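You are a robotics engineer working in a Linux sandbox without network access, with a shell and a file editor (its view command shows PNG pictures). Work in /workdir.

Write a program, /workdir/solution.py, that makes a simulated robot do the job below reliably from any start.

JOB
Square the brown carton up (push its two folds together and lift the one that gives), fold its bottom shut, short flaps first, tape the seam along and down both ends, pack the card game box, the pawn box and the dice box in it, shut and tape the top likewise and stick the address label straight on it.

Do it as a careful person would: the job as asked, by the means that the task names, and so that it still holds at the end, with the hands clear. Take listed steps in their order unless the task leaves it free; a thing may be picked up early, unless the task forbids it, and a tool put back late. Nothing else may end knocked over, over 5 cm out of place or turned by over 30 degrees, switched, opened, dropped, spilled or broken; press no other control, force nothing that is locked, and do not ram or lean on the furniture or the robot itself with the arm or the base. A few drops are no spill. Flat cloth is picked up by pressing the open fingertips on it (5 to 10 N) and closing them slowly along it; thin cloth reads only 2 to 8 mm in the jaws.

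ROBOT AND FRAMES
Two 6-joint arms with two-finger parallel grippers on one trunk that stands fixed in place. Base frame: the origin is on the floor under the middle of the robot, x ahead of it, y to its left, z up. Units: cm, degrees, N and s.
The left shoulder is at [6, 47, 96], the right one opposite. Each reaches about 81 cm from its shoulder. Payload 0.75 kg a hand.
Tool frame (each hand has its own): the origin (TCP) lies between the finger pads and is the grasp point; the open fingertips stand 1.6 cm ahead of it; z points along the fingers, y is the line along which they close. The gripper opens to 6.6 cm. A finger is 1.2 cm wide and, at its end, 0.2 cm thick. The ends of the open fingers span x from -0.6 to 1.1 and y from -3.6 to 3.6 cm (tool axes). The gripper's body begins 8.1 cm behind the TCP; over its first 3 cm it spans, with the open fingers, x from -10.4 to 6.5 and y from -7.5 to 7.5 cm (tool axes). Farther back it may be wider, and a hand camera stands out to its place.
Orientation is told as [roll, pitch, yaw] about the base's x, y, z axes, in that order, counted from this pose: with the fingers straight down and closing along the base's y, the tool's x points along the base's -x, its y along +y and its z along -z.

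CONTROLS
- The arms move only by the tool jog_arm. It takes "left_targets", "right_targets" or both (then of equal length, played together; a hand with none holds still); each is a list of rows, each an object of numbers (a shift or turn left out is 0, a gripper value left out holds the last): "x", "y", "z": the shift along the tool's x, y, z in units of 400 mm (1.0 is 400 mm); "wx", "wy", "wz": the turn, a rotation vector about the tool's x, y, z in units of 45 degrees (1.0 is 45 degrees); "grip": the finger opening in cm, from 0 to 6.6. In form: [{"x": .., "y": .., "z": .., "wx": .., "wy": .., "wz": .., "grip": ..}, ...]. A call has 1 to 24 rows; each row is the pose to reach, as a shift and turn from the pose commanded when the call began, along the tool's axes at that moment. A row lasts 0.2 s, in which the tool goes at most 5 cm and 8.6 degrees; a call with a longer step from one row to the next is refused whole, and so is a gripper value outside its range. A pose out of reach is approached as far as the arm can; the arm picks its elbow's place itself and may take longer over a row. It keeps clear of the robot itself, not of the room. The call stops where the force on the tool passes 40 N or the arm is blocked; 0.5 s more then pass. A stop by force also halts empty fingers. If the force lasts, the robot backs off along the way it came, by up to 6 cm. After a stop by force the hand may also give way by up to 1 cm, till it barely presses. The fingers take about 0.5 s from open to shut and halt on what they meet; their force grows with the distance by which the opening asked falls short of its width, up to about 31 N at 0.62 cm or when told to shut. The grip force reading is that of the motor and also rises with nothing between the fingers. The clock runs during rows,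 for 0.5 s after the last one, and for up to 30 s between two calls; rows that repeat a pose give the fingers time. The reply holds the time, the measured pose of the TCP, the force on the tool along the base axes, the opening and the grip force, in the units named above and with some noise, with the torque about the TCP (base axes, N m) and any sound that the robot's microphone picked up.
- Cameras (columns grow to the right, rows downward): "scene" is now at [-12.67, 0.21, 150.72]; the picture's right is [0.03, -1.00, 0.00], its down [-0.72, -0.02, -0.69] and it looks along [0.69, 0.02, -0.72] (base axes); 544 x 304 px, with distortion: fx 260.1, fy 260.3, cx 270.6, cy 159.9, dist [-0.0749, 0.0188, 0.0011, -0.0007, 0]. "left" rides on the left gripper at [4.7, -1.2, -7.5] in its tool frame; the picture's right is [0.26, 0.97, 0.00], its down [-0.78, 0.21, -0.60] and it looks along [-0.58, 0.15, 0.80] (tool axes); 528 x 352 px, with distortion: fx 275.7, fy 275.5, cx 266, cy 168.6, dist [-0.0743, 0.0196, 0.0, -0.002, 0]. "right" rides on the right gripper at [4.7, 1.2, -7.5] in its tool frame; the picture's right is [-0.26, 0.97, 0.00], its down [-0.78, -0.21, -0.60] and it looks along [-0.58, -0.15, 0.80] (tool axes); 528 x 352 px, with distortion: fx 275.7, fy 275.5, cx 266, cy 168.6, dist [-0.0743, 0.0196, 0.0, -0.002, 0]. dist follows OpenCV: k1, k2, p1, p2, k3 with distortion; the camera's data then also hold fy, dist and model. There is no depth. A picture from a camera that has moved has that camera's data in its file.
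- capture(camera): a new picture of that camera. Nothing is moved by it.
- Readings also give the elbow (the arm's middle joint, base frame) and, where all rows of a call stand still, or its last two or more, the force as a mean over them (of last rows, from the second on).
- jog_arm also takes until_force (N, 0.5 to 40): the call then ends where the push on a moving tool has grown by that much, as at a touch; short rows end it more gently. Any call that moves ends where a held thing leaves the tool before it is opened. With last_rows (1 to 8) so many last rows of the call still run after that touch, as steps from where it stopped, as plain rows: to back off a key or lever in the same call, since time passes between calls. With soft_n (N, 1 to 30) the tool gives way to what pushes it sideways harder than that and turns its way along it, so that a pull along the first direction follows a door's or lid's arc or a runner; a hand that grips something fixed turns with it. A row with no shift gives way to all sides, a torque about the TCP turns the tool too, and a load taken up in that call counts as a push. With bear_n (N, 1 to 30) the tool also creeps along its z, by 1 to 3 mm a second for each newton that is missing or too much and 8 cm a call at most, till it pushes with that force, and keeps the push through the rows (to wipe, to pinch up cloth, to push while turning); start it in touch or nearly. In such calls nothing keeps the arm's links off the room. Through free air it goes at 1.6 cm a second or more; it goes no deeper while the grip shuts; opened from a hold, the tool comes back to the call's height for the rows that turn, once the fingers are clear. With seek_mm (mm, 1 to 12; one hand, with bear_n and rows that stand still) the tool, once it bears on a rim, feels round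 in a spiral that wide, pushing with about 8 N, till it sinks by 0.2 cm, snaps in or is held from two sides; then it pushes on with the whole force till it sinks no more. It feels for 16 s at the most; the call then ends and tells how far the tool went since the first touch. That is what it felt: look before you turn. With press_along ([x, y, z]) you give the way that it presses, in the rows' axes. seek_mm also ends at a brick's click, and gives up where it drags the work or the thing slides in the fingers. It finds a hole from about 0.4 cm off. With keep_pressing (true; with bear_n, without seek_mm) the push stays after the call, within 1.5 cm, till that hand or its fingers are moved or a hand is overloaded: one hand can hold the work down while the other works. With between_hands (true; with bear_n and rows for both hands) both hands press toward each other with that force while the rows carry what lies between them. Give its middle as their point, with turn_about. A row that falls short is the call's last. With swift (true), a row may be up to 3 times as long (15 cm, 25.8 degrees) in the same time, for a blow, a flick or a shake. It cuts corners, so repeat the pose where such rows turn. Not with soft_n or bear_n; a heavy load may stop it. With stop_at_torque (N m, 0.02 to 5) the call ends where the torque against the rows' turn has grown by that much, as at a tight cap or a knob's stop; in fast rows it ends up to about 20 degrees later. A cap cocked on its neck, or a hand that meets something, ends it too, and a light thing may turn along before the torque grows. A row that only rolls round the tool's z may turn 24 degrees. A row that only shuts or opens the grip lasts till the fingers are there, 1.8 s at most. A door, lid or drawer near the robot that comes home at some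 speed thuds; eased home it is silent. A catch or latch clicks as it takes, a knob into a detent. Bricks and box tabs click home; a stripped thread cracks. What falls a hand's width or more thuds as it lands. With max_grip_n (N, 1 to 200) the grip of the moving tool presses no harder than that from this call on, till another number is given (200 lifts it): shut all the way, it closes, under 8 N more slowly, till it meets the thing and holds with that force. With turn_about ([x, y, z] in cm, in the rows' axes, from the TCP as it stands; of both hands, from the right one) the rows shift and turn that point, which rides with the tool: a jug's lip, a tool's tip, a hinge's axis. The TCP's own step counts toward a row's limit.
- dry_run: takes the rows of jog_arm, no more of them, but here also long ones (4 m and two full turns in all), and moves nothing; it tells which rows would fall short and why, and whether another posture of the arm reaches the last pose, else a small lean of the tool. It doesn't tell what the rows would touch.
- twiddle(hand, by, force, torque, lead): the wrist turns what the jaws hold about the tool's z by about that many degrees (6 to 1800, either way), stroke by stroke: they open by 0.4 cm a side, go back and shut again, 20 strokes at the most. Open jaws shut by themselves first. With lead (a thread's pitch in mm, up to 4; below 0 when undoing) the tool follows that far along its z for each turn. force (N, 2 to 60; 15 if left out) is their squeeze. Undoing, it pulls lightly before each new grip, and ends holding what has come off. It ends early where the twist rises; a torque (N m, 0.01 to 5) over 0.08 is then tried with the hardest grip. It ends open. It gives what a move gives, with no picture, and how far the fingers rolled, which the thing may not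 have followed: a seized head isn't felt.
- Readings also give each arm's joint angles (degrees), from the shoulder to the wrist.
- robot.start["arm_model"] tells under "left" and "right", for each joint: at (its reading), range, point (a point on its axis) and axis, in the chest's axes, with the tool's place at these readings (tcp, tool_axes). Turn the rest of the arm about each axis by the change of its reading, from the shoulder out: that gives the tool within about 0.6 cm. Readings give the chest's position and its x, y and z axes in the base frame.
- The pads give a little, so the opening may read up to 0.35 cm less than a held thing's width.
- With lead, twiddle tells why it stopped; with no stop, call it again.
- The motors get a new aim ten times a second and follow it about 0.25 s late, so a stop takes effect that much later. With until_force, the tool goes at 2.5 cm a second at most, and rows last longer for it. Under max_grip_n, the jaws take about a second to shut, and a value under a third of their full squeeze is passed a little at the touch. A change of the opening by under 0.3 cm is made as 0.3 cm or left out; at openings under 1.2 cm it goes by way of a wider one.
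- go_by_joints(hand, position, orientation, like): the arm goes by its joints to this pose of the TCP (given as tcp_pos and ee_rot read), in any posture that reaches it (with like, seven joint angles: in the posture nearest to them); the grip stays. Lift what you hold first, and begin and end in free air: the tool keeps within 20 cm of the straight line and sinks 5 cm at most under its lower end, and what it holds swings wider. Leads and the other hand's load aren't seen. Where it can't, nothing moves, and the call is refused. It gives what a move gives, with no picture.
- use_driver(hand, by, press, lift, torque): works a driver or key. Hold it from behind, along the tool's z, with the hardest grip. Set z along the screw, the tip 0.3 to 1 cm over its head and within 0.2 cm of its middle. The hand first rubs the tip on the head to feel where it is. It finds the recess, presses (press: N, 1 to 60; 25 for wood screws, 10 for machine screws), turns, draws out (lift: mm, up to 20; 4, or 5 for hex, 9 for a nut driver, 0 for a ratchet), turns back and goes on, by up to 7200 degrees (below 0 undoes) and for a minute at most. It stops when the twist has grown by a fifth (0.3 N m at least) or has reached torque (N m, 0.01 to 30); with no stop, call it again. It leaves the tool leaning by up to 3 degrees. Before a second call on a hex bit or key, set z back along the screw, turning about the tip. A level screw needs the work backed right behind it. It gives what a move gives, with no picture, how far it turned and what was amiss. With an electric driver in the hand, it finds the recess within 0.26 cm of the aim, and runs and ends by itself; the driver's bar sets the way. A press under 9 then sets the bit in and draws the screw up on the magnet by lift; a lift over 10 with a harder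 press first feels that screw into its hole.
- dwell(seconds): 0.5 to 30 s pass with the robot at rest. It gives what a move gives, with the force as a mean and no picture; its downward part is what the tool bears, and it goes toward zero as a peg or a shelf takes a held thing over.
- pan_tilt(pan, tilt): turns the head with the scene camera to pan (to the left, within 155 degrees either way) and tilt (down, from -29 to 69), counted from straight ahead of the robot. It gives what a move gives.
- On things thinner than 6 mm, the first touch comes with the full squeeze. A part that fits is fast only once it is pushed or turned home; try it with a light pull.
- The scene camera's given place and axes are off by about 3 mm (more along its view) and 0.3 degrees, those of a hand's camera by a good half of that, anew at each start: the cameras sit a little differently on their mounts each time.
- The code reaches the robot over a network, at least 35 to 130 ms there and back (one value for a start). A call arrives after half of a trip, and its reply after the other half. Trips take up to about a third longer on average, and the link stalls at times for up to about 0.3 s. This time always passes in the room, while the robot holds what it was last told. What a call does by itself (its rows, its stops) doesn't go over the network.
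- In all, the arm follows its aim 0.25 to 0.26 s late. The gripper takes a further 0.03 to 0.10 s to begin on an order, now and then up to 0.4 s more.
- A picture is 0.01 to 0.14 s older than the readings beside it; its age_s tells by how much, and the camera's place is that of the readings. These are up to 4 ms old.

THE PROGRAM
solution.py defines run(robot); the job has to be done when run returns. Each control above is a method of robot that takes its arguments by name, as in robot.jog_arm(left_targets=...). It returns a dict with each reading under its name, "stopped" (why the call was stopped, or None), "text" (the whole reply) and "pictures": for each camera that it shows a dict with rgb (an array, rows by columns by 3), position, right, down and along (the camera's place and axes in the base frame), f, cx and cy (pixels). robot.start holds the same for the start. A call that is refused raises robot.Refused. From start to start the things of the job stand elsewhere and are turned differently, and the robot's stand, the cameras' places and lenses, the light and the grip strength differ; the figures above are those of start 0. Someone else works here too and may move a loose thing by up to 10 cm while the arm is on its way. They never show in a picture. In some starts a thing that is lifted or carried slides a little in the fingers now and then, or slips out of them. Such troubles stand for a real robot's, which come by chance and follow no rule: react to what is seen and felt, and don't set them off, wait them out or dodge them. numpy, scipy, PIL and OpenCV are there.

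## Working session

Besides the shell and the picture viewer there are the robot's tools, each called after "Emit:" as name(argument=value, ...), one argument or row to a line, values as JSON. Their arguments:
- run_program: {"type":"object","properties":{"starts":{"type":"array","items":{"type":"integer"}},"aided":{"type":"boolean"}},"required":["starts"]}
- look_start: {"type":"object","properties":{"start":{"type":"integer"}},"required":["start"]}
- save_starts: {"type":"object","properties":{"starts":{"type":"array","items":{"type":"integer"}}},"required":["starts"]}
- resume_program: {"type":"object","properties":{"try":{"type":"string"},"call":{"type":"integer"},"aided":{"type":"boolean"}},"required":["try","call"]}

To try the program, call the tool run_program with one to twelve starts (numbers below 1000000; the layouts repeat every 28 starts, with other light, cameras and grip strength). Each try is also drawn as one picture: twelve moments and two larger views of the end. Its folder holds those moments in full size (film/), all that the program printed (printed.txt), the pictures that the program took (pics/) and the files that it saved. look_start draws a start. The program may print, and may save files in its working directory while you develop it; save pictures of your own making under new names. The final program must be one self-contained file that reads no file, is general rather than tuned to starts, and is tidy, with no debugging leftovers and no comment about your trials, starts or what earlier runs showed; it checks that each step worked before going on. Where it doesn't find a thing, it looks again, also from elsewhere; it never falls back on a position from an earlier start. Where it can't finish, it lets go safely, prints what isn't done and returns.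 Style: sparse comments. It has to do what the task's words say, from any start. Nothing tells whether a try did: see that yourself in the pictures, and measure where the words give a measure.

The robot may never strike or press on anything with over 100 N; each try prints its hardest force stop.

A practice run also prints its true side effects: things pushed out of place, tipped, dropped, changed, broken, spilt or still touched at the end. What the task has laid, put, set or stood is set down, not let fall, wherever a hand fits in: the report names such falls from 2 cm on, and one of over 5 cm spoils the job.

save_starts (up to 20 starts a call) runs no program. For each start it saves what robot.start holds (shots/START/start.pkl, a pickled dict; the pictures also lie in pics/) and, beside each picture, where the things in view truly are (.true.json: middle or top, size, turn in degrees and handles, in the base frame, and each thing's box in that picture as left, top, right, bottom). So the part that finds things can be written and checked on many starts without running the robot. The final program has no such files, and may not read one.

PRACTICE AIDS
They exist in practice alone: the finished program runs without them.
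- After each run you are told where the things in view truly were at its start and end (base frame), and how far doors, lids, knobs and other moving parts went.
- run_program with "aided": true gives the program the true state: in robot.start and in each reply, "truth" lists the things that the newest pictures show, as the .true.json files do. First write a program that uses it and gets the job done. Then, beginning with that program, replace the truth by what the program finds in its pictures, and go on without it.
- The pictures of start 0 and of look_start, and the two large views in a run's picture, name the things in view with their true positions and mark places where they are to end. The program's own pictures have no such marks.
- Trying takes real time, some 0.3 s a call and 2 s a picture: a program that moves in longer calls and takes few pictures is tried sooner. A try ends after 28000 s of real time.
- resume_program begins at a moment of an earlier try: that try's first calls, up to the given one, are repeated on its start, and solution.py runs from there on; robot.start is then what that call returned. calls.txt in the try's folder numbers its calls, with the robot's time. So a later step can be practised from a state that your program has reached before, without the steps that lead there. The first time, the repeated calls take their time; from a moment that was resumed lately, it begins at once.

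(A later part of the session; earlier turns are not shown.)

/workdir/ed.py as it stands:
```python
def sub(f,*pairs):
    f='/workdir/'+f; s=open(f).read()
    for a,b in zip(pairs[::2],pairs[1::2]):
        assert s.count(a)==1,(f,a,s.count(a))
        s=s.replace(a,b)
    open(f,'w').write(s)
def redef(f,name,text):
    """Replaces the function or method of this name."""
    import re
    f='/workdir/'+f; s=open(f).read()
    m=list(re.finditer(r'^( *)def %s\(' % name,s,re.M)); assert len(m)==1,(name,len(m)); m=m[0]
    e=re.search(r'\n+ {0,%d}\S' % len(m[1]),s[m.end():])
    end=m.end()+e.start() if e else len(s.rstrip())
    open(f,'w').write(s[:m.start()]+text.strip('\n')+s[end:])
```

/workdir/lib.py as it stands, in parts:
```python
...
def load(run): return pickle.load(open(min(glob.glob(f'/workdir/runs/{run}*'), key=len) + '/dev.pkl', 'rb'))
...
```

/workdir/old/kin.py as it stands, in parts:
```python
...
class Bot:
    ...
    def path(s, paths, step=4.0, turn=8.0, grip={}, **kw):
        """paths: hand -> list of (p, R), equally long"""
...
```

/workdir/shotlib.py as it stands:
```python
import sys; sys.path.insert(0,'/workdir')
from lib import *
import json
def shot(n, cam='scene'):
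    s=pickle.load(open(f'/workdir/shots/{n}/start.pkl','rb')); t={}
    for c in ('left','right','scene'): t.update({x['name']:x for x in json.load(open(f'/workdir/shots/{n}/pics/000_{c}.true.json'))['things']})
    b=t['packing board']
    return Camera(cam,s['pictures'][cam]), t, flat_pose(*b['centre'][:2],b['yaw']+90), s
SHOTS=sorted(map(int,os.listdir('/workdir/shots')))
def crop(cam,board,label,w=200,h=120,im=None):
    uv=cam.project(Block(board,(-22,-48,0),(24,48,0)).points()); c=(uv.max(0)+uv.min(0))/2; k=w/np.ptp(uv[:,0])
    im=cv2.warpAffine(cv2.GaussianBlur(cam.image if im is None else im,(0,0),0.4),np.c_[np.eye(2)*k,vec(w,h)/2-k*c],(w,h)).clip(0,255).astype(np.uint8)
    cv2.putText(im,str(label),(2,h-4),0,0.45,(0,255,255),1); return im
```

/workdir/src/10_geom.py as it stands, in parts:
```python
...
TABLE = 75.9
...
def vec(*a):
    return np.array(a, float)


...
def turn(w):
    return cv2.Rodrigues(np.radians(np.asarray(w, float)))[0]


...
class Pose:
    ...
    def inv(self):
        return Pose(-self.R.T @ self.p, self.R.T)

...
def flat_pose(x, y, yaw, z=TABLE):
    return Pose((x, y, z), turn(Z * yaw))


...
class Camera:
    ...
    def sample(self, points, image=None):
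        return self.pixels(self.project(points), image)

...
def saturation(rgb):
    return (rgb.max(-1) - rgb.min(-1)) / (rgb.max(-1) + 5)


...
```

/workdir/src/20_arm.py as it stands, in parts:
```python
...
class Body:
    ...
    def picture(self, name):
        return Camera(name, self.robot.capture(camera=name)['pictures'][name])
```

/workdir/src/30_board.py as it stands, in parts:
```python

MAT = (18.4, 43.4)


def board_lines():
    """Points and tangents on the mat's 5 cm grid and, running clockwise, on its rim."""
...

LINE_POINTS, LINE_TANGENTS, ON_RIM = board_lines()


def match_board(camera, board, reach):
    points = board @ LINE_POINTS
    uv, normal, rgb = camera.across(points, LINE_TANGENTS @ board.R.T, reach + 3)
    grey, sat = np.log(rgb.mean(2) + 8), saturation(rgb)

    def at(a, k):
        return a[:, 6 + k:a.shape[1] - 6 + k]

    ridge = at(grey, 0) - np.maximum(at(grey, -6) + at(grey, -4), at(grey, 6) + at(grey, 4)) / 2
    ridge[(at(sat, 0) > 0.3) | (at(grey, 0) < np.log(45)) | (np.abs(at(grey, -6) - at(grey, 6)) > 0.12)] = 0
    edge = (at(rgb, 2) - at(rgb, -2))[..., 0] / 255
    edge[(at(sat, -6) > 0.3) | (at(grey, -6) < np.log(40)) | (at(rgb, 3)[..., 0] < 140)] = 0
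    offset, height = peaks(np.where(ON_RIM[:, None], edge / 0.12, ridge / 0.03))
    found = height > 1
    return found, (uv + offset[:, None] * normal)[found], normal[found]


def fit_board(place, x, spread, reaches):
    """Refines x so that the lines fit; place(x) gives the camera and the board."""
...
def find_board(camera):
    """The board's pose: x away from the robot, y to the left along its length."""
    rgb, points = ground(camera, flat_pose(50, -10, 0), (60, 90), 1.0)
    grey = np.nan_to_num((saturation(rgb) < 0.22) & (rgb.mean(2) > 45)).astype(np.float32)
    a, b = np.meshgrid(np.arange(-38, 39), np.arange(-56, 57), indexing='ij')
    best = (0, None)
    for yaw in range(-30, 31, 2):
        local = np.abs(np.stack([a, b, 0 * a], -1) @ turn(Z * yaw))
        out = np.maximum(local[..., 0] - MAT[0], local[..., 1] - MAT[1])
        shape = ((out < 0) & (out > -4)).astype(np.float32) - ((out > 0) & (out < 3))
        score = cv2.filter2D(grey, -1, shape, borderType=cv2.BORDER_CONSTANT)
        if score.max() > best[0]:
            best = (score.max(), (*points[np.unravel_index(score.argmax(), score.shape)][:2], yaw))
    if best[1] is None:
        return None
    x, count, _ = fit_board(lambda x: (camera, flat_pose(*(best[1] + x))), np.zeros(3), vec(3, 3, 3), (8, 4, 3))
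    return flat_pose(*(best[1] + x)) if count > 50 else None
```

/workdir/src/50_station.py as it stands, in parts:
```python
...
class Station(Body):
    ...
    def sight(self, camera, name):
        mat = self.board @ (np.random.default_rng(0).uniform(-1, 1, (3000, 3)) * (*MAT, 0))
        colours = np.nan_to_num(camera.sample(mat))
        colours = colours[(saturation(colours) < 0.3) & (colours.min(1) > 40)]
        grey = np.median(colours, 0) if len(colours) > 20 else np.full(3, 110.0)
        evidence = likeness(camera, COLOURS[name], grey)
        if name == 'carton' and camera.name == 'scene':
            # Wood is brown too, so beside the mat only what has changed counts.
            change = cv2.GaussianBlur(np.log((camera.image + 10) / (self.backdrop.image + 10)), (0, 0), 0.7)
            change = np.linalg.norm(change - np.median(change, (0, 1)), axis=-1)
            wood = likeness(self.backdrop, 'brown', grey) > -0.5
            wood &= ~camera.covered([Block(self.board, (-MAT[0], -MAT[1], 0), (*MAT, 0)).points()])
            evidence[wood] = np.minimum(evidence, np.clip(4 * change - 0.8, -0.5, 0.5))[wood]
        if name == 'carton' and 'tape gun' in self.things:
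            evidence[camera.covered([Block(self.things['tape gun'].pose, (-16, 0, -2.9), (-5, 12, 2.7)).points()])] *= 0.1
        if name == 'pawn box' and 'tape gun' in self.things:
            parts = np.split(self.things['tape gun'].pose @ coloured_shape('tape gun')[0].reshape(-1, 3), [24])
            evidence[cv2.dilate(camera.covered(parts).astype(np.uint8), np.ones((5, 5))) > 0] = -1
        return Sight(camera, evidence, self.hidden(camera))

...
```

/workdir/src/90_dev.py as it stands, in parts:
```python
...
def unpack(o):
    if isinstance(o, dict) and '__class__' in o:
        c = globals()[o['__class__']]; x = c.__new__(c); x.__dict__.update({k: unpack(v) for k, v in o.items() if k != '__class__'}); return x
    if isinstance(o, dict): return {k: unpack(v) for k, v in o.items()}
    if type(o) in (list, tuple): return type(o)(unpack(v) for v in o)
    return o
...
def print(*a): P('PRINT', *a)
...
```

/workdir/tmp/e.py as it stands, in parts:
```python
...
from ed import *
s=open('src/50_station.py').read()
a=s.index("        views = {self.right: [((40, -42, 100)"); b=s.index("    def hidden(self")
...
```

```bash
cd /workdir && cp -r src old/src_097 && python3 - <<'E'
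import sys; sys.path.insert(0,'/workdir')
from ed import *
sub('src/30_board.py', '''LINE_POINTS, LINE_TANGENTS, ON_RIM = board_lines()

''', '''LINE_POINTS, LINE_TANGENTS, ON_RIM = board_lines()
MAT_POINTS = np.random.default_rng(0).uniform(-1, 1, (3000, 3)) * (*MAT, 0)


def mat_colour(camera, board):
    """How the grey mat looks in this picture."""
    colours = np.nan_to_num(camera.sample(board @ MAT_POINTS))
    colours = colours[(saturation(colours) < 0.4) & (colours.min(1) > 35) & (colours.max(1) < 245)]
    if len(colours) < 20:
        return np.full(3, GREY)
    warmth = np.log(colours[:, 0] / colours[:, 2])
    return np.median(colours[np.abs(warmth - np.sort(warmth)[len(warmth) // 3]) < 0.15], 0)

''', "MAT = (18.4, 43.4)\n", "MAT, GREY = (18.4, 43.4), 105.0\n",
"    grey, sat = np.log(rgb.mean(2) + 8), saturation(rgb)\n", "    rgb = rgb * GREY / mat_colour(camera, board)\n    grey, sat = np.log(rgb.mean(2) + 8), saturation(rgb)\n",
"(at(sat, 0) > 0.3)", "(at(sat, 0) > 0.22)", "(at(sat, -6) > 0.3)", "(at(sat, -6) > 0.22)", "[..., 0] < 140)", "[..., 0] < 110)", "edge / 0.12", "edge / 0.09",
"    grey = np.nan_to_num((saturation(rgb) < 0.22) & (rgb.mean(2) > 45)).astype(np.float32)\n",
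"    grey = np.nan_to_num(np.clip(2 - 4 * saturation(rgb), 0, 1) * (rgb.mean(2) > 40) * (rgb.max(2) < 245))\n")
sub('src/50_station.py', """        mat = self.board @ (np.random.default_rng(0).uniform(-1, 1, (3000, 3)) * (*MAT, 0))
        colours = np.nan_to_num(camera.sample(mat))
        colours = colours[(saturation(colours) < 0.3) & (colours.min(1) > 40)]
        grey = np.median(colours, 0) if len(colours) > 20 else np.full(3, 110.0)
""", "        grey = mat_colour(camera, self.board)\n")
E
cat >> shotlib.py <<'E'
def relight(cam, grey, level, warm, yellow):
    """The picture as it would be if the mat had this level and cast."""
    want=(level+10)*np.exp(vec(warm,0,-yellow))-10; gain=want/grey
    c=copy.copy(cam); im=cam.image.astype(np.float32); im=np.where(im>250,275,im)
    c.image=(im*gain).clip(0,255).astype(np.float32); return c
LIGHTS={'same':None,'dark':(64,0.05,0.06),'red':(82,0.18,0.19),'bright':(172,0,0),'brightwarm':(160,0.12,0.1),'cold':(110,-0.1,-0.05)}
E
cat > bd.py <<'E'
import sys; sys.path.insert(0,'/workdir')
import os; os.environ['OMP_NUM_THREADS']=os.environ['OPENBLAS_NUM_THREADS']='1'
from shotlib import *
import multiprocessing as mp
cv2.setNumThreads(1)
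B=unpack(pickle.load(open('/workdir/tmp/boards.pkl','rb')))
def case(k,light):
    name,cam,b,t=B[k]; cam=copy.copy(cam); cam.image=cam.image.astype(np.float32)
    if LIGHTS[light]: cam=relight(cam,mat_colour(cam,b),*LIGHTS[light])
    return name,cam,b,t
def one(a):
    name,cam,b,t=case(*a); f=find_board(cam)
    if not f: return [np.nan]*4
    if isinstance(f,tuple): cam,f=f
    return [*(b.inv()@f).p[:2],(b.inv()@f).yaw,fit_board(lambda x:(cam,f),np.zeros(3),vec(3,3,3),(3,))[1]]
if __name__=='__main__':
  pool=mp.Pool(2)
  for light in LIGHTS:
    R=np.array(pool.map(one,[(k,light) for k in range(len(B))]))
    if light=='same': R0=R
    print(light,'none',[B[k][0] for k in np.where(np.isnan(R[:,0]))[0]][:9],'count',np.nanpercentile(R[:,3],(0,3,10,50)),'big',[(B[k][0],*np.round(R[k],1).tolist()) for k in np.where((np.abs(R[:,:3])>1.6).any(1)|(np.abs(R-R0)[:,:3]>0.5).any(1))[0]][:8])
E
time python3 bd.py
```

```text
same none [] count [ 68.   123.16 142.8  199.  ] big [('s183', 0.3, -9.9, -0.3, 128.0), ('r69', -33.4, 5.3, 0.4, 68.0)]
dark none [] count [104.  125.  143.6 200. ] big [('s183', 0.3, 0.3, -0.2, 158.0), ('r69', 0.5, 0.7, 0.4, 234.0)]
red none [] count [105.   124.08 144.   200.  ] big [('s183', 0.3, 0.3, -0.2, 156.0), ('s240', -0.3, 1.4, 0.0, 123.0), ('r69', 0.5, 0.7, 0.4, 232.0)]
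bright none ['s212'] count [ 77. 100. 117. 163.] big [('s6', -0.9, 1.3, 1.0, 102.0), ('s9', 0.0, 0.0, 0.7, 107.0), ('s11', -0.8, 1.5, 0.2, 111.0), ('s12', -0.7, -0.6, 0.0, 125.0), ('s154', -1.2, 1.1, 1.6, 119.0), ('s157', -1.1, 1.0, 1.0, 117.0), ('s168', -1.0, 0.0, 1.4, 77.0), ('s178', -0.6, -0.1, -1.4, 138.0)]
brightwarm none ['s271'] count [ 70.    87.05 104.5  145.  ] big [('s0', -1.0, 0.4, 0.8, 93.0), ('s6', -1.4, 1.2, 0.0, 126.0), ('s8', -0.3, 0.6, 1.1, 104.0), ('s9', 0.1, 0.1, 0.4, 93.0), ('s11', -0.9, 1.5, 0.4, 104.0), ('s12', -1.6, -0.6, -0.1, 142.0), ('s17', -0.9, -0.0, -0.4, 171.0), ('s18', -1.2, 0.5, -0.2, 120.0)]
cold none ['s4', 's152', 's169', 's226', 's228', 's256', 's271', 'r117', 'r116'] count [ 65.  124.  142.2 199. ] big [('s183', 0.3, -9.9, -0.3, 128.0), ('s212', 0.5, -15.0, 0.2, 134.0), ('s240', -0.3, 1.3, 0.0, 121.0), ('r124', -28.4, 0.3, 0.2, 65.0)]
real	1m11.519s
user	2m17.384s
sys	0m2.493s
```

```bash
cd /workdir && python3 - <<'E'
import sys; sys.path.insert(0,'/workdir')
from ed import *
redef('src/30_board.py', 'find_board', '''def find_board(camera):
    """The board's pose: x away from the robot, y to the left along its length."""
    places = np.array(list(itertools.product(np.arange(25, 76, 1.5), np.arange(-50, 31, 1.5), [TABLE])))
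    rim, outward = LINE_POINTS[ON_RIM][::3], np.cross(LINE_TANGENTS[ON_RIM][::3], Z)
    colourful, best = saturation(camera.image + 10), (0, None)
    for yaw in range(-30, 31, 2):
        mat, wood = (camera.sample(places[:, None] + (rim + k * outward) @ turn(-Z * yaw), colourful) for k in (-1.2, 1.8))
        scores = np.nan_to_num((wood - mat) * (mat < 0.36) / 0.25).clip(0, 1).mean(1)
        best = max(best, (scores.max(), vec(*places[scores.argmax(), :2], yaw)), key=lambda choice: choice[0])

    def place(x):
        """Blur and the camera's own error change the size that the board seems to have."""
        return camera, flat_pose(*(best[1] + x[:3])) @ Pose(R=np.diag([*(1 + x[3:] / MAT), 1]))

    find_board.score = best[0] #dev
    if best[0] < 0.5:
        return None
    return flat_pose(*(best[1] + fit_board(place, np.zeros(5), vec(3, 3, 3, 2, 2), (6, 4, 3))[0][:3]))
''')
E
sed -i 's/fit_board(lambda x:(cam,f),np.zeros(3),vec(3,3,3),(3,))\[1\]\]/100*find_board.score]/' bd.py; time python3 bd.py
```

```text
same none [] count [57.2  69.16 74.65 84.26] big []
dark none [] count [55.43 69.32 74.89 84.37] big [('r124', 0.5, 0.5, 0.1, 86.9)]
red none ['s293', 'r128'] count [50.34 55.99 59.67 70.48] big [('s2', 0.0, -0.1, -0.1, 60.4), ('s186', 0.5, -1.5, -0.3, 64.1), ('s204', -0.5, 9.8, 0.4, 61.2), ('s242', 0.7, 9.0, -0.3, 56.2), ('s253', 0.1, 9.6, -0.2, 64.4), ('r124', 0.5, 0.5, 0.1, 85.1), ('r92', 1.3, -4.2, 0.1, 62.4), ('r64', -0.2, 9.8, 0.3, 63.9)]
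bright none [] count [54.93 70.24 75.49 84.99] big [('s6', -1.1, 1.0, 0.1, 76.8), ('s12', -1.2, -0.8, -0.1, 82.6), ('s17', -0.3, -0.0, -0.4, 86.8), ('s18', -0.6, 0.4, -0.2, 82.8), ('s19', -0.8, 0.6, 0.1, 83.0), ('s153', -0.0, 0.9, 0.2, 78.7), ('s169', -0.4, -0.2, -0.1, 77.0), ('s172', -0.7, 0.1, -0.5, 75.8)]
brightwarm none [] count [52.57 68.28 71.93 80.54] big [('s4', -0.5, -0.0, -0.4, 69.9), ('s5', -0.8, 0.9, -0.2, 77.6), ('s6', -1.1, 1.0, 0.1, 74.9), ('s12', -1.2, -0.8, -0.1, 78.9), ('s17', -0.3, -0.0, -0.4, 83.3), ('s18', -0.6, 0.4, -0.2, 83.6), ('s153', -0.9, 2.1, 0.3, 70.5), ('s157', -1.2, 0.9, -0.5, 70.1)]
cold none ['s293'] count [54.08 60.88 64.9  76.39] big []
real	8m3.229s
user	10m31.385s
sys	5m15.542s
```

```bash
cd /workdir && wc -l src/* && cat src/30_board.py
```

```text
   203 src/10_geom.py
   441 src/20_arm.py
   104 src/30_board.py
   110 src/35_sight.py
    74 src/40_carton.py
   122 src/45_tape.py
   284 src/50_station.py
   729 src/60_steps.py
   189 src/90_dev.py
  2256 total


MAT, GREY = (18.4, 43.4), 105.0


def board_lines():
    """Points and tangents on the mat's 5 cm grid and, running clockwise, on its rim."""
    points, tangents, rim = [], [], []
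    for axis in (0, 1):
        along = np.eye(3)[1 - axis]
        runs = np.arange(0.6 - MAT[1 - axis], MAT[1 - axis] - 0.5, 1.0)
        grid = [(c, 1, False) for c in range(-40, 41, 5) if abs(c) < MAT[axis] - 1]
        for place, way, edge in grid + [(s * MAT[axis], s * (1 - 2 * axis), True) for s in (-1, 1)]:
            points += [np.eye(3)[axis] * place + along * r for r in runs]
            tangents += [along * way] * len(runs)
            rim += [edge] * len(runs)
    return np.array(points), np.array(tangents), np.array(rim)


LINE_POINTS, LINE_TANGENTS, ON_RIM = board_lines()
MAT_POINTS = np.random.default_rng(0).uniform(-1, 1, (3000, 3)) * (*MAT, 0)


def mat_colour(camera, board):
    """How the grey mat looks in this picture."""
    colours = np.nan_to_num(camera.sample(board @ MAT_POINTS))
    colours = colours[(saturation(colours) < 0.4) & (colours.min(1) > 35) & (colours.max(1) < 245)]
    if len(colours) < 20:
        return np.full(3, GREY)
    warmth = np.log(colours[:, 0] / colours[:, 2])
    return np.median(colours[np.abs(warmth - np.sort(warmth)[len(warmth) // 3]) < 0.15], 0)


def match_board(camera, board, reach):
    points = board @ LINE_POINTS
    uv, normal, rgb = camera.across(points, LINE_TANGENTS @ board.R.T, reach + 3)
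    rgb = rgb * GREY / mat_colour(camera, board)
    grey, sat = np.log(rgb.mean(2) + 8), saturation(rgb)

    def at(a, k):
        return a[:, 6 + k:a.shape[1] - 6 + k]

    ridge = at(grey, 0) - np.maximum(at(grey, -6) + at(grey, -4), at(grey, 6) + at(grey, 4)) / 2
    ridge[(at(sat, 0) > 0.22) | (at(grey, 0) < np.log(45)) | (np.abs(at(grey, -6) - at(grey, 6)) > 0.12)] = 0
    edge = (at(rgb, 2) - at(rgb, -2))[..., 0] / 255
    edge[(at(sat, -6) > 0.22) | (at(grey, -6) < np.log(40)) | (at(rgb, 3)[..., 0] < 110)] = 0
    offset, height = peaks(np.where(ON_RIM[:, None], edge / 0.09, ridge / 0.03))
    found = height > 1
    return found, (uv + offset[:, None] * normal)[found], normal[found]


def fit_board(place, x, spread, reaches):
    """Refines x so that the lines fit; place(x) gives the camera and the board."""
    for reach in reaches:
        found, seen, normal = match_board(*place(x), reach)

        def misses(x):
            moved, there = place(x)
            return np.r_[((moved.project(there @ LINE_POINTS[found]) - seen) * normal).sum(1), 2 * x / spread]

        fit = least_squares(misses, x, loss='cauchy', f_scale=max(reach / 6, 0.4), max_nfev=15)
        x = fit.x
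    good = np.abs(fit.fun[:-len(x)]) < 0.5
    return x, int(good.sum()), fit.jac[:-len(x)][good]


def locate_camera(camera, board, slack):
    """The camera's true pose and its covariance from the board's lines, or None."""
    spread = np.repeat([slack, 0.25 * slack + 0.2], 3)
    starts = [np.r_[w, 0.0, 0, 0] for w in itertools.product((0, -5, 5) if slack > 2 else (0,), repeat=3)]
    reaches = (16, 9, 5, 3) if slack > 1 else (8, 4, 3)
    fits = [fit_board(lambda x: (camera.at(camera.pose.nudged(x)), board), x, spread, reaches) for x in starts]
    x, count, J = max(fits, key=lambda fit: fit[1] - 20 * np.linalg.norm(fit[0][3:]))
    if count < 50 or np.abs(x / spread).max() > 4:
        return None
    return camera.pose.nudged(x), np.linalg.inv(J.T @ J / 0.5 ** 2 + np.diag(0.1 / spread ** 2))


def ground(camera, centre, half, step, z=TABLE):
    """The picture laid flat on a level: colours and points on a grid along the axes of centre."""
    a, b = np.meshgrid(*(np.arange(-h, h + 1e-6, step) for h in half), indexing='ij')
    points = centre @ np.stack([a, b, 0 * a], -1)
    points[..., 2] = z
    return camera.sample(points), points


def find_board(camera):
    """The board's pose: x away from the robot, y to the left along its length."""
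    places = np.array(list(itertools.product(np.arange(25, 76, 1.5), np.arange(-50, 31, 1.5), [TABLE])))
    rim, outward = LINE_POINTS[ON_RIM][::3], np.cross(LINE_TANGENTS[ON_RIM][::3], Z)
    colourful, best = saturation(camera.image + 10), (0, None)
    for yaw in range(-30, 31, 2):
        mat, wood = (camera.sample(places[:, None] + (rim + k * outward) @ turn(-Z * yaw), colourful) for k in (-1.2, 1.8))
        scores = np.nan_to_num((wood - mat) * (mat < 0.36) / 0.25).clip(0, 1).mean(1)
        best = max(best, (scores.max(), vec(*places[scores.argmax(), :2], yaw)), key=lambda choice: choice[0])

    def place(x):
        """Blur and the camera's own error change the size that the board seems to have."""
        return camera, flat_pose(*(best[1] + x[:3])) @ Pose(R=np.diag([*(1 + x[3:] / MAT), 1]))

    find_board.score = best[0] #dev
    if best[0] < 0.5:
        return None
    return flat_pose(*(best[1] + fit_board(place, np.zeros(5), vec(3, 3, 3, 2, 2), (6, 4, 3))[0][:3]))
```

```bash
cd /workdir && cat src/35_sight.py && cat bd.py shotlib.py
```

```text
def likeness(camera, colour, grey):
    """For each pixel, from -1 to 1, whether it has this colour; grey is the mat's colour in this camera."""
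    red, green, blue = np.moveaxis(np.log((cv2.GaussianBlur(camera.image, (0, 0), 0.5) + 10) / (grey + 10)), -1, 0)
    warm, yellow = red - green, green - blue
    lead = {'green': lambda: np.minimum(-warm - 0.14, yellow),
            'blue': lambda: np.minimum(blue - red - 0.2, -2 * yellow - 0.08),
            'red': lambda: np.minimum(warm - 0.27, warm - 1.3 * yellow - 0.15),
            'brown': lambda: np.min([yellow + warm / 2 - 0.25, 2 * warm + 0.1, 1.3 * yellow + 0.35 - warm], 0),
            'white': lambda: np.minimum(green - 0.25, 0.75 - 3 * np.hypot(warm, yellow)) / 2}[colour]()
    # Deep shade and the glare on glossy things tell little.
    least, most = -1, np.clip(2 * red + 1.4, 0.5, 1) if colour == 'red' else 1
    if colour == 'brown':
        least = -np.clip(camera.image.max(-1) / 15 - 0.8, 0.05, 1)
    elif colour != 'white':
        glare = np.clip(np.min([red, green, blue], 0) / 0.3 - 0.4, 0, 1)
        lead, least = lead + 0.05 * glare, 0.9 * glare - 1
    return np.clip(lead / 0.12, least, most).astype(np.float32)


def parallelogram(corner, a, b):
    return np.array([corner, corner + a, corner + a + b, corner + b])


def box_faces(low, high):
    sides = np.diag(vec(*high) - low)
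    return np.array([parallelogram(low + far * sides[k], sides[k - 1], sides[k - 2]) for k in range(3) for far in (0, 1)])


def in_view(eye, points, faces):
    """Which of the points no face hides."""
    a, b = faces[:, 1] - faces[:, 0], faces[:, 3] - faces[:, 0]
    frames = np.linalg.inv(np.stack([a, b, np.cross(a, b)], 1))
    start, rays = (eye - faces[:, :1]) @ frames, (points - eye) @ frames
    part = -start[..., 2] / (rays[..., 2] + 1e-9)
    hits = np.abs(start[..., :2] + part[..., None] * rays[..., :2] - 0.5).max(-1) < 0.495
    return ~(hits & (part > 0) & ((1 - part) * np.linalg.norm(points - eye, axis=1) > 0.7)).any(0)


def climb(score, x, steps):
    """The values near x with the best score."""
    options = dict(initial_simplex=np.vstack([x, x + np.diag(steps)]), xatol=0.1, fatol=1.0, maxfev=45 * len(x))
    return minimize(lambda x: -score(x), x, method='Nelder-Mead', options=options).x


def search(score, guesses, steps, keep=4):
    best = max((climb(score, vec(*x), steps) for x in sorted(guesses, key=score)[-keep:]), key=score)
    return climb(score, climb(score, best, steps / 2), -steps / 5)


class Sight:
    """Judges how well a shape of one colour agrees with a picture.

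    A shape is a set of four-sided faces and, for each of their edges, how plainly it should show."""
    FINE = 3

    def __init__(self, camera, evidence, hidden):
        self.camera = camera
        self.coarse = evidence * ~hidden
        self.evidence = cv2.resize(self.coarse, None, fx=self.FINE, fy=self.FINE)
        self.tones = cv2.GaussianBlur(np.log(camera.image + 25), (0, 0), 0.5)
        self.tones[hidden] = np.nan

    def cover(self, faces, margin=0):
        """The shape's silhouette and the evidence round it."""
        uv, size = (self.camera.project(faces) + 0.5) * self.FINE - 0.5, np.array(self.evidence.shape[::-1])
        low = np.clip(uv.min((0, 1)).astype(int) - margin, 0, size - 1)
        high = np.clip(uv.max((0, 1)).astype(int) + margin + 2, low + 1, size)
        mask = np.zeros((high - low)[::-1], np.uint8)
        for face in np.round((uv - low) * 16).astype(np.int32):
            cv2.fillConvexPoly(mask, face, 1, shift=4)
        return mask, self.evidence[low[1]:high[1], low[0]:high[0]]

    def edges(self, faces, weights):
        """Length in pixels and strength, from 0 to 1, of the pieces of edge that are in view."""
        starts, runs = faces[weights > 0], (np.roll(faces, -1, 1) - faces)[weights > 0]
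        points = (starts[:, None] + runs[:, None] * np.linspace(0.07, 0.93, 8)[:, None]).reshape(-1, 3)
        uv = self.camera.project(points)
        along = np.repeat(uv[7::8] - uv[::8], 8, 0) / 7
        length = np.linalg.norm(along, axis=1) + 1e-6
        normal = 0.8 * along[:, ::-1] * (1, -1) / length[:, None]
        step = np.linalg.norm(np.subtract(*self.camera.pixels([uv + normal, uv - normal], self.tones)), axis=1)
        shown = in_view(self.camera.pose.p, points, faces) & ~np.isnan(step)
        return (length * np.repeat(weights[weights > 0], 8))[shown], step[shown] / (step[shown] + 0.3)

    def score(self, faces, weights):
        mask, evidence = self.cover(faces)
        length, strength = self.edges(faces, weights)
        return cv2.mean(evidence, mask)[0] * cv2.countNonZero(mask) / self.FINE ** 2 + 2.5 * length @ (strength - 0.15)

    def quality(self, faces):
        """How much more of the colour there is inside the shape than just outside, less for what doesn't show."""
        centimetre = self.FINE * self.camera.f[0] / np.linalg.norm(faces.mean((0, 1)) - self.camera.pose.p)
        mask, evidence = self.cover(faces, int(1.5 * centimetre))
        away = cv2.distanceTransform(1 - mask, cv2.DIST_L2, 3) / centimetre
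        plain, ring = np.abs(evidence) > 0.52, (away > 0.5) & (away < 1.4)
        inside, outside = evidence[plain & (mask > 0)] > 0, evidence[(evidence != 0) & ring] > 0.52
        if not len(inside) or not len(outside):
            return 0.0
        shown = (evidence[mask > 0] != 0).mean() * np.isfinite(self.camera.sample(faces)).mean()
        return inside.mean() - outside.mean() - (1 - shown) ** 2

    def patches(self, board, z, size, count=4):
        """Where, on this level over the board, the colour is most like a patch of this size."""
        points = ground(self.camera, board, np.add(MAT, 12), 0.5, z)[1]
        colour = np.nan_to_num(self.camera.sample(points, self.coarse)).clip(0)
        response = cv2.GaussianBlur(colour, (0, 0), 0.7 * size) - cv2.GaussianBlur(colour, (0, 0), 1.4 * size)
        tops = (response == cv2.dilate(response, np.ones((11, 11)))) & (response > 0.08)
        return points[tops][np.argsort(-response[tops])[:count]]
import sys; sys.path.insert(0,'/workdir')
import os; os.environ['OMP_NUM_THREADS']=os.environ['OPENBLAS_NUM_THREADS']='1'
from shotlib import *
import multiprocessing as mp
cv2.setNumThreads(1)
B=unpack(pickle.load(open('/workdir/tmp/boards.pkl','rb')))
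def case(k,light):
    name,cam,b,t=B[k]; cam=copy.copy(cam); cam.image=cam.image.astype(np.float32)
    if LIGHTS[light]: cam=relight(cam,mat_colour(cam,b),*LIGHTS[light])
    return name,cam,b,t
def one(a):
    name,cam,b,t=case(*a); f=find_board(cam)
    if not f: return [np.nan]*4
    if isinstance(f,tuple): cam,f=f
    return [*(b.inv()@f).p[:2],(b.inv()@f).yaw,100*find_board.score]
if __name__=='__main__':
  pool=mp.Pool(2)
  for light in LIGHTS:
    R=np.array(pool.map(one,[(k,light) for k in range(len(B))]))
    if light=='same': R0=R
    print(light,'none',[B[k][0] for k in np.where(np.isnan(R[:,0]))[0]][:9],'count',np.nanpercentile(R[:,3],(0,3,10,50)),'big',[(B[k][0],*np.round(R[k],1).tolist()) for k in np.where((np.abs(R[:,:3])>1.6).any(1)|(np.abs(R-R0)[:,:3]>0.5).any(1))[0]][:8])
import sys; sys.path.insert(0,'/workdir')
from lib import *
import json
def shot(n, cam='scene'):
    s=pickle.load(open(f'/workdir/shots/{n}/start.pkl','rb')); t={}
    for c in ('left','right','scene'): t.update({x['name']:x for x in json.load(open(f'/workdir/shots/{n}/pics/000_{c}.true.json'))['things']})
    b=t['packing board']
    return Camera(cam,s['pictures'][cam]), t, flat_pose(*b['centre'][:2],b['yaw']+90), s
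SHOTS=sorted(map(int,os.listdir('/workdir/shots')))
def crop(cam,board,label,w=200,h=120,im=None):
    uv=cam.project(Block(board,(-22,-48,0),(24,48,0)).points()); c=(uv.max(0)+uv.min(0))/2; k=w/np.ptp(uv[:,0])
    im=cv2.warpAffine(cv2.GaussianBlur(cam.image if im is None else im,(0,0),0.4),np.c_[np.eye(2)*k,vec(w,h)/2-k*c],(w,h)).clip(0,255).astype(np.uint8)
    cv2.putText(im,str(label),(2,h-4),0,0.45,(0,255,255),1); return im
def relight(cam, grey, level, warm, yellow):
    """The picture as it would be if the mat had this level and cast."""
    want=(level+10)*np.exp(vec(warm,0,-yellow))-10; gain=want/grey
    c=copy.copy(cam); im=cam.image.astype(np.float32); im=np.where(im>250,275,im)
    c.image=(im*gain).clip(0,255).astype(np.float32); return c
LIGHTS={'same':None,'dark':(64,0.05,0.06),'red':(82,0.18,0.19),'bright':(172,0,0),'brightwarm':(160,0.12,0.1),'cold':(110,-0.1,-0.05)}
```

```bash
cd /workdir && cat src/50_station.py
```

```text
BOXES = {'card game box': vec(9.0, 5.6, 2.2), 'pawn box': vec(7.0, 5.2, 3.0), 'dice box': vec(5.8, 4.0, 2.0)}
COLOURS = {'tape gun': 'blue', 'label': 'white', 'card game box': 'green', 'pawn box': 'blue', 'dice box': 'red',
           'carton': 'brown'}
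# For each rigid thing: how high its frame lies over the board, and its corners in that frame.
BOUNDS = {'tape gun': (2.9, (-29.5, -1.2, -2.9), (1.2, 11.4, 2.7)), 'label': (7.5, (-5.7, -3.8, -0.05), (5.7, 3.8, 0)),
          **{name: (0, size * (-0.5, -0.5, 0), size * (0.5, 0.5, 1)) for name, size in BOXES.items()}}


def coloured_shape(name):
    """Faces and edge weights of the part of a thing that has its colour: of the gun, the handle and the hub."""
    if name != 'tape gun':
        return box_faces(*BOUNDS[name][1:]), np.full((6, 4), 0.25 if name == 'label' else 0.5)
    hub = [vec(-10.5, 6, 2.6) + 3.7 * np.array([0 * X, *(heading(a + b) for b in (0, 22.5, 45))]) for a in range(0, 360, 45)]
    return np.vstack([box_faces((-29.5, 2.1, -1.6), (-16.5, 4.6, 1.6)), hub]), np.array([[0.5] * 4] * 6 + [[0, 1, 1, 0]] * 8)


class Station(Body):
    """Finds the things on the board and keeps track of them."""
    vain_looks = 0

    def look(self, arm, slack=0.7):
        """A picture of this hand's camera, placed by the board's lines where they show."""
        camera = self.picture(arm.name).at(arm.camera_pose())
        found = locate_camera(camera, self.board, slack)
        if found is None:
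            return camera
        arm.learn(*found)
        expected = np.diag(np.repeat([0.6 * slack, 0.3 * slack], 3) ** 2)
        change = expected @ np.linalg.solve(expected + found[1], found[0].minus(arm.camera_pose()))
        return camera.at(arm.camera_pose().nudged(change))

    def park(self, *arms):
        for arm in arms:
            pose = Pose((24, 52 * arm.side, 108), DOWN)
            if np.linalg.norm(pose.p - arm.goal.p) > 2:
                self.reach(arm, pose)

    def views(self, arms):
        """Pictures of the board, from the head and then from the hands that are free to move."""
        self.park(*arms)
        yield self.picture('scene')
        yield self.picture('scene')
        for arm in arms:
            for y in (28, 8) if arm is self.left else (-42, -18):
                self.reach(arm, Pose((30, y, 112), DOWN), grip=6.6)
                yield self.look(arm)
            self.park(arm)

    def get_bearings(self):
        for arm in self.arms:
            self.jump(arm, arm.solve(Pose((30, 38 * arm.side, 108), DOWN), arm.joints)[0])
        self.park(*self.arms)
        for pan, tilt in ((-12, 50), (0, 45), (-25, 55)):
            self.take(self.robot.pan_tilt(pan=pan, tilt=tilt))
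            self.backdrop = self.picture('scene')
            self.board = find_board(self.backdrop)
            if self.board:
                break
        else:
            raise Failed('the packing board was not found')
        self.things['leaflet'] = Block(self.board, (24, -60, 0), (60, 60, 26))

    def calibrate(self):
        """Learns the arms' errors from three views of the board each, which have to agree."""
        views = {self.right: [((40, -32, 100), (0, 20, 0)), ((45, -20, 97), (20, 0, 90)), ((40, -8, 99), (10, -5, -50))],
                 self.left: [((45, 33, 99), (-5, 0, -90)), ((36, 31, 100), (-10, 20, 0)), ((40, 26, 99), (-25, 0, 40))]}
        for order in itertools.permutations(range(3)):
            surprises = []
            for arm in views:
                arm.forget(arm.command)
            for k, slack in zip(order, (3, 1.5, 1.5)):
                self.drive({arm: [Pose(poses[k][0] + self.board.p * Y, from_rpy(poses[k][1]))]
                            for arm, poses in views.items()}, spin=40)
                for arm in views:
                    expected = arm.camera_pose()
                    surprises.append(np.linalg.norm(self.look(arm, slack).pose.minus(expected)[:3]))
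            P('surprises', np.array(surprises), np.array([np.diag(arm.doubt).max() for arm in views])) #dev
            if FORCE and FORCE.pop(): P('  tip', *[a.chain(vec(50, 20, 80, 0, 80, 30) + a.errors[:6])[0].p + a.errors[12:] for a in views]); continue #dev
            if max(surprises[2:]) < 1.3 and max(np.diag(arm.doubt).max() for arm in views) < 1.5:
                return
        raise Failed('the hand cameras could not be placed on the board')

    def hidden(self, camera):
        """The pixels that the robot may cover."""
        solids = []
        for arm in self.arms:
            if camera.name == arm.name:
                solids += [arm.pose @ finger_points(arm.opening, side, 0.15) for side in (-1, 1)]
            elif camera.name == 'scene':
                points, radii = arm.hull(arm.joints + arm.errors[:6])
                solids += [arm.pose @ HAND, *(arm.pose @ finger_points(arm.opening, side, 0.5) for side in (-1, 1))]
                solids += [middle + 5 * np.vstack([camera.pose.R.T, -camera.pose.R.T]) for middle in points[radii > 0]]
        return camera.covered(solids)

    def sight(self, camera, name):
        grey = mat_colour(camera, self.board)
        evidence = likeness(camera, COLOURS[name], grey)
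        if name == 'carton' and camera.name == 'scene':
            # Wood is brown too, so beside the mat only what has changed counts.
            change = cv2.GaussianBlur(np.log((camera.image + 10) / (self.backdrop.image + 10)), (0, 0), 0.7)
            change = np.linalg.norm(change - np.median(change, (0, 1)), axis=-1)
            wood = likeness(self.backdrop, 'brown', grey) > -0.5
            wood &= ~camera.covered([Block(self.board, (-MAT[0], -MAT[1], 0), (*MAT, 0)).points()])
            evidence[wood] = np.minimum(evidence, np.clip(4 * change - 0.8, -0.5, 0.5))[wood]
        if name == 'carton' and 'tape gun' in self.things:
            evidence[camera.covered([Block(self.things['tape gun'].pose, (-16, 0, -2.9), (-5, 12, 2.7)).points()])] *= 0.1
        if name == 'pawn box' and 'tape gun' in self.things:
            parts = np.split(self.things['tape gun'].pose @ coloured_shape('tape gun')[0].reshape(-1, 3), [24])
            evidence[cv2.dilate(camera.covered(parts).astype(np.uint8), np.ones((5, 5))) > 0] = -1
        return Sight(camera, evidence, self.hidden(camera))

    def note(self, name, pose):
        self.things[name] = Block(pose, *BOUNDS[name][1:])
        if name == 'label':
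            self.things['feeder'] = Block(pose, (-3.4, -6, -7.5), (8.6, 6, 0))

    def locate(self, camera, name, near=None):
        """The pose of a thing that lies level, near a given one or anywhere on the board; None if it doesn't show."""
        sight, (faces, weights) = self.sight(camera, name), coloured_shape(name)
        if near:
            faces, weights, z = faces[:6], weights[:6], near.p[2]
            groups = [[(*near.p[:2], near.yaw + yaw) for yaw in (range(-90, 90, 15) if name in BOXES else [0])]]
        else:
            middle, z = faces[:6].mean((0, 1)), TABLE + BOUNDS[name][0]
            groups = [[(*(p - turn(Z * yaw) @ middle)[:2], yaw) for yaw in range(-90, 270 if name == 'tape gun' else 90, 15)]
                      for p in sight.patches(self.board, z + middle[2], np.ptp(faces[:6], axis=(0, 1))[:2].mean())]
        fits = [flat_pose(*search(lambda x: sight.score(flat_pose(*x, z) @ faces, weights), guesses, vec(0.7, 0.7, 7)), z)
                for guesses in groups]
        if name == 'label' and not near:
            # Unlike a patch of sun, the label has the black front of its feeder under it.
            fits = [pose for pose in fits if camera.sample(pose @ np.linspace((-3.4, -3, -5), (-3.4, 3, -5), 9)).mean() < 55]
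        pose = max(fits, key=lambda pose: sight.quality(pose @ faces), default=None)
        self.seen = (sight.quality(pose @ faces), sight, (pose @ faces, weights)) if pose else (0, sight, None) #dev
        return pose if pose and sight.quality(pose @ faces) > (0.45 if near else 0.8 if name == 'label' else 0.65) else None

    def find(self, name, arms=None, camera=None):
        """Looks whether the thing is still where it was, and else for its new place."""
        was = self.things[name].pose if name in self.things else None
        for camera in itertools.chain([camera] if camera else [], self.views(self.arms if arms is None else arms)):
            pose = was and self.locate(camera, name, was)
            if pose and np.linalg.norm(pose.p - was.p) < 1.2:
                return
            pose = self.locate(camera, name)
            TP(self, name, pose) #dev
            if pose:
                return self.note(name, pose)
        raise Failed(f'the {name} was not found')

    def lookout(self, arm, target, then):
        """Brings the hand to where its camera has the target in full view, if it can, turned as for the poses to come."""
        for way, after in ((0, then), (0, []), (60, []), (-60, []), (180, [])):
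            upright = turn(Z * (way + (0, 45, -45)[self.vain_looks % 3])) @ aim(-Z, then[0].R[:, 1])
            poses = [tip(target, upright @ turn(-Y * tilt), arm.eye @ (distance * Z))
                     for tilt in (10, 0, -15, 25) for distance in (22, 27)]
            costs = [self.effort(arm, [pose, *after[:1]]) + arm.best_track([pose, *after])[1] / 2 + k
                     for k, pose in enumerate(poses)]
            if min(costs) < np.inf:
                break
        self.reach(arm, poses[np.argmin(costs)], after, grip=6.6)

    def confirm(self, arm, name, close=False):
        """The exact pose of a thing that this hand's camera has to see about where it was."""
        was, middle = self.things[name].pose, coloured_shape(name)[0][:6].mean((0, 1))
        pose = self.locate(self.picture(arm.name).at(arm.camera_pose()) if close else self.look(arm), name, was)
        TP(self, name, pose) #dev
        self.vain_looks = 0 if pose or close else self.vain_looks + 1
        if pose:
            self.note(name, pose)
        slack = 2 if not close else 0.8 if name in BOXES else 1.1
        if not pose or np.linalg.norm(pose @ middle - was @ middle) > slack or abs(pose.minus(was)[2]) > 10 * slack:
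            raise Failed(f'the {name} has moved')
        return pose

    def gun_seated(self):
        """Whether the held handle looks as wide as it does when it is deep between the fingers."""
        camera = self.picture('right').at(self.right.camera_pose())
        band = Block(self.right.pose @ GUN_GRIP.inv(), (-19.5, 1.35, 1.3), (-17.5, 5.35, 1.3)).points(20)
        width = 4 * np.mean(camera.sample(band, likeness(camera, 'blue', 110)) > -0.3)
        P('  handle', width) #dev
        return width > 1.72

    def expect(self, carton, *maybe):
        """Notes how the carton should be now, and how else it may be if the step has failed."""
        self.carton, self.maybe, self.things['carton'] = carton, maybe, carton.block()
        return carton

    def locate_carton(self, camera, like, sides=()):
        """Score and state of a carton that lies or stands as the given one does; fits the flaps of these sides."""
        sight, flaps = self.sight(camera, 'carton'), like.flaps.copy()
        frame, steps = like.pose if like.upright else like.base, vec(1, 1, 4, 5)
        play = 2.4 if like.sealed or min(flaps[:2]) > 55 else 65
        expected = vec(*frame.p[:2], frame.yaw, like.angle)

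        def made(x):
            if like.upright:
                return Carton.standing(*x[:3], np.clip(x[3], 90 - play, 90 + play), flaps, like.sealed)
            return Carton.lying(flat_pose(*x[:3]), np.clip(x[3], 2, 135))

        def score(x):
            surprise = np.r_[5 * np.tanh((x - expected) / steps / 3), 7 * np.tanh((flaps - like.flaps) / 20)]
            return sight.score(*made(x).shape()) - surprise @ surprise

        def flap_score(side, angle):
            flaps[side] = angle
            return score(x)

        x = search(score, expected + np.array(list(itertools.product((-1.2, 0, 1.2), repeat=4))) * steps, steps)
        if sight.quality(made(x).shape()[0]) < 0.75 or np.abs((x - expected) / steps).max() > 2:
            angles = {like.angle, 90 - play * 0.6, 90 + play * 0.6} if like.upright else (4, 30, 55, 80)
            guesses = [(*(self.board @ vec(a, b, 0))[:2], frame.yaw + yaw, angle) for a in range(-16, 13, 4)
                       for b in range(-20, 25, 4) for yaw in range(-45, 46, 15) for angle in angles]
            x = max(x, search(score, guesses, 2 * steps), key=score)
        for side in 2 * sides:
            flaps[side] = max(range(-21, 112 if side in ENDS else 91, 3), key=lambda angle: flap_score(side, angle))
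            x = climb(score, x, steps / 2)
        self.seen = sight.quality(made(x).shape()[0]), sight, made(x).shape() #dev
        return (score(x), made(x)) if sight.quality(made(x).shape()[0]) > 0.5 else (-np.inf, None)

    def see_carton(self, sides=(), arms=None):
        self.things['carton'] = self.carton.block()
        for camera in self.views(self.arms if arms is None else arms):
            fits = [self.locate_carton(camera, like, sides) for like in (self.carton, *self.maybe)]
            carton = max(fits, key=lambda fit: fit[0])[1]
            if self.maybe: P('  scores', [round(f[0], 0) for f in fits]); self.locate_carton(camera, carton or self.carton) #dev
            carton = TS(self, carton, carton or self.carton, sides) #dev
            if carton:
                return self.expect(carton)
        raise Failed('the carton was not found')

    def shows_inside(self, name):
        """Whether the right hand's camera sees this box in the open carton; glare may hide it from one place."""
        arm, top = self.right, self.carton.rim.shifted(FLAP * Z)
        for eye in ((-5, 0, 15), (3, 3, 15)):
            poses = [top @ Pose(R=turn(Z * way)) @ tip(eye, pointing(0, 112), arm.eye.p) for way in (0, 180)]
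            self.reach(arm, min(poses, key=lambda pose: self.effort(arm, [pose])), grip=6.6)
            camera = self.picture(arm.name).at(arm.camera_pose())
            inside = camera.covered([Block(self.carton.pose, (-10, -7.5, 0), (10, 7.5, 0)).points()])
            inside &= (camera.image.max(-1) > 45) & ~self.hidden(camera)
            count = (self.sight(camera, name).coarse[inside] > (-0.9 if COLOURS[name] == 'green' else 0.45)).sum()
            P('  inside', count); INSIDE(self) #dev
            if count > 300:
                return True
        return False

    def fallen_in(self, name):
        """Looks for a box that has left the hand, and tells whether it is in the carton."""
        if self.shows_inside(name):
            return True
        self.find(name)
        if self.carton.block().distance(self.things[name].pose.p + Z) < 0:
            del self.things[name]
        return name not in self.things

    def watch_carton(self, sides=(), slack=1.2):
        """Looks at the carton past the hands, which stay where they are; it has to be about as expected."""
        seen = self.locate_carton(self.picture('scene'), self.carton, sides)[1]
        seen = TS(self, seen, self.carton, sides) #dev
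        miss = (seen or self.carton).pose.minus(self.carton.pose)
        if np.linalg.norm(miss[3:]) > slack or abs(miss[2]) > 5 * slack:
            raise Failed('the carton has moved')
        return seen or self.carton

    def survey(self):
        self.get_bearings()
        self.calibrate()
        camera = next(self.views(self.arms))
        for name in BOUNDS:
            self.find(name, camera=camera)
        self.gun_home = self.things['tape gun'].pose
        self.expect(Carton.lying(self.board, 2))
        self.see_carton()

    def spot(self, azimuth, y=-14):
        """Where the carton can stand, turned this way, nearest to where the hands work best."""
        others = [block.points(4) for name, block in self.things.items() if name in (*BOUNDS, 'feeder')]

        def cost(pose):
            room = Carton(pose).block().distance(np.vstack([*others, np.zeros(3)])).min()
            overhang = max(0, -10.5 - (self.board.inv() @ pose.p)[0])
            return np.hypot(1.5 * (pose.p[0] - 43), pose.p[1] - y) + 5 * max(0, 2.5 - room) + 5 * overhang

        return min((flat_pose(a, b, azimuth) for a in range(39, 50) for b in range(y - 8, y + 11)), key=cost)
```

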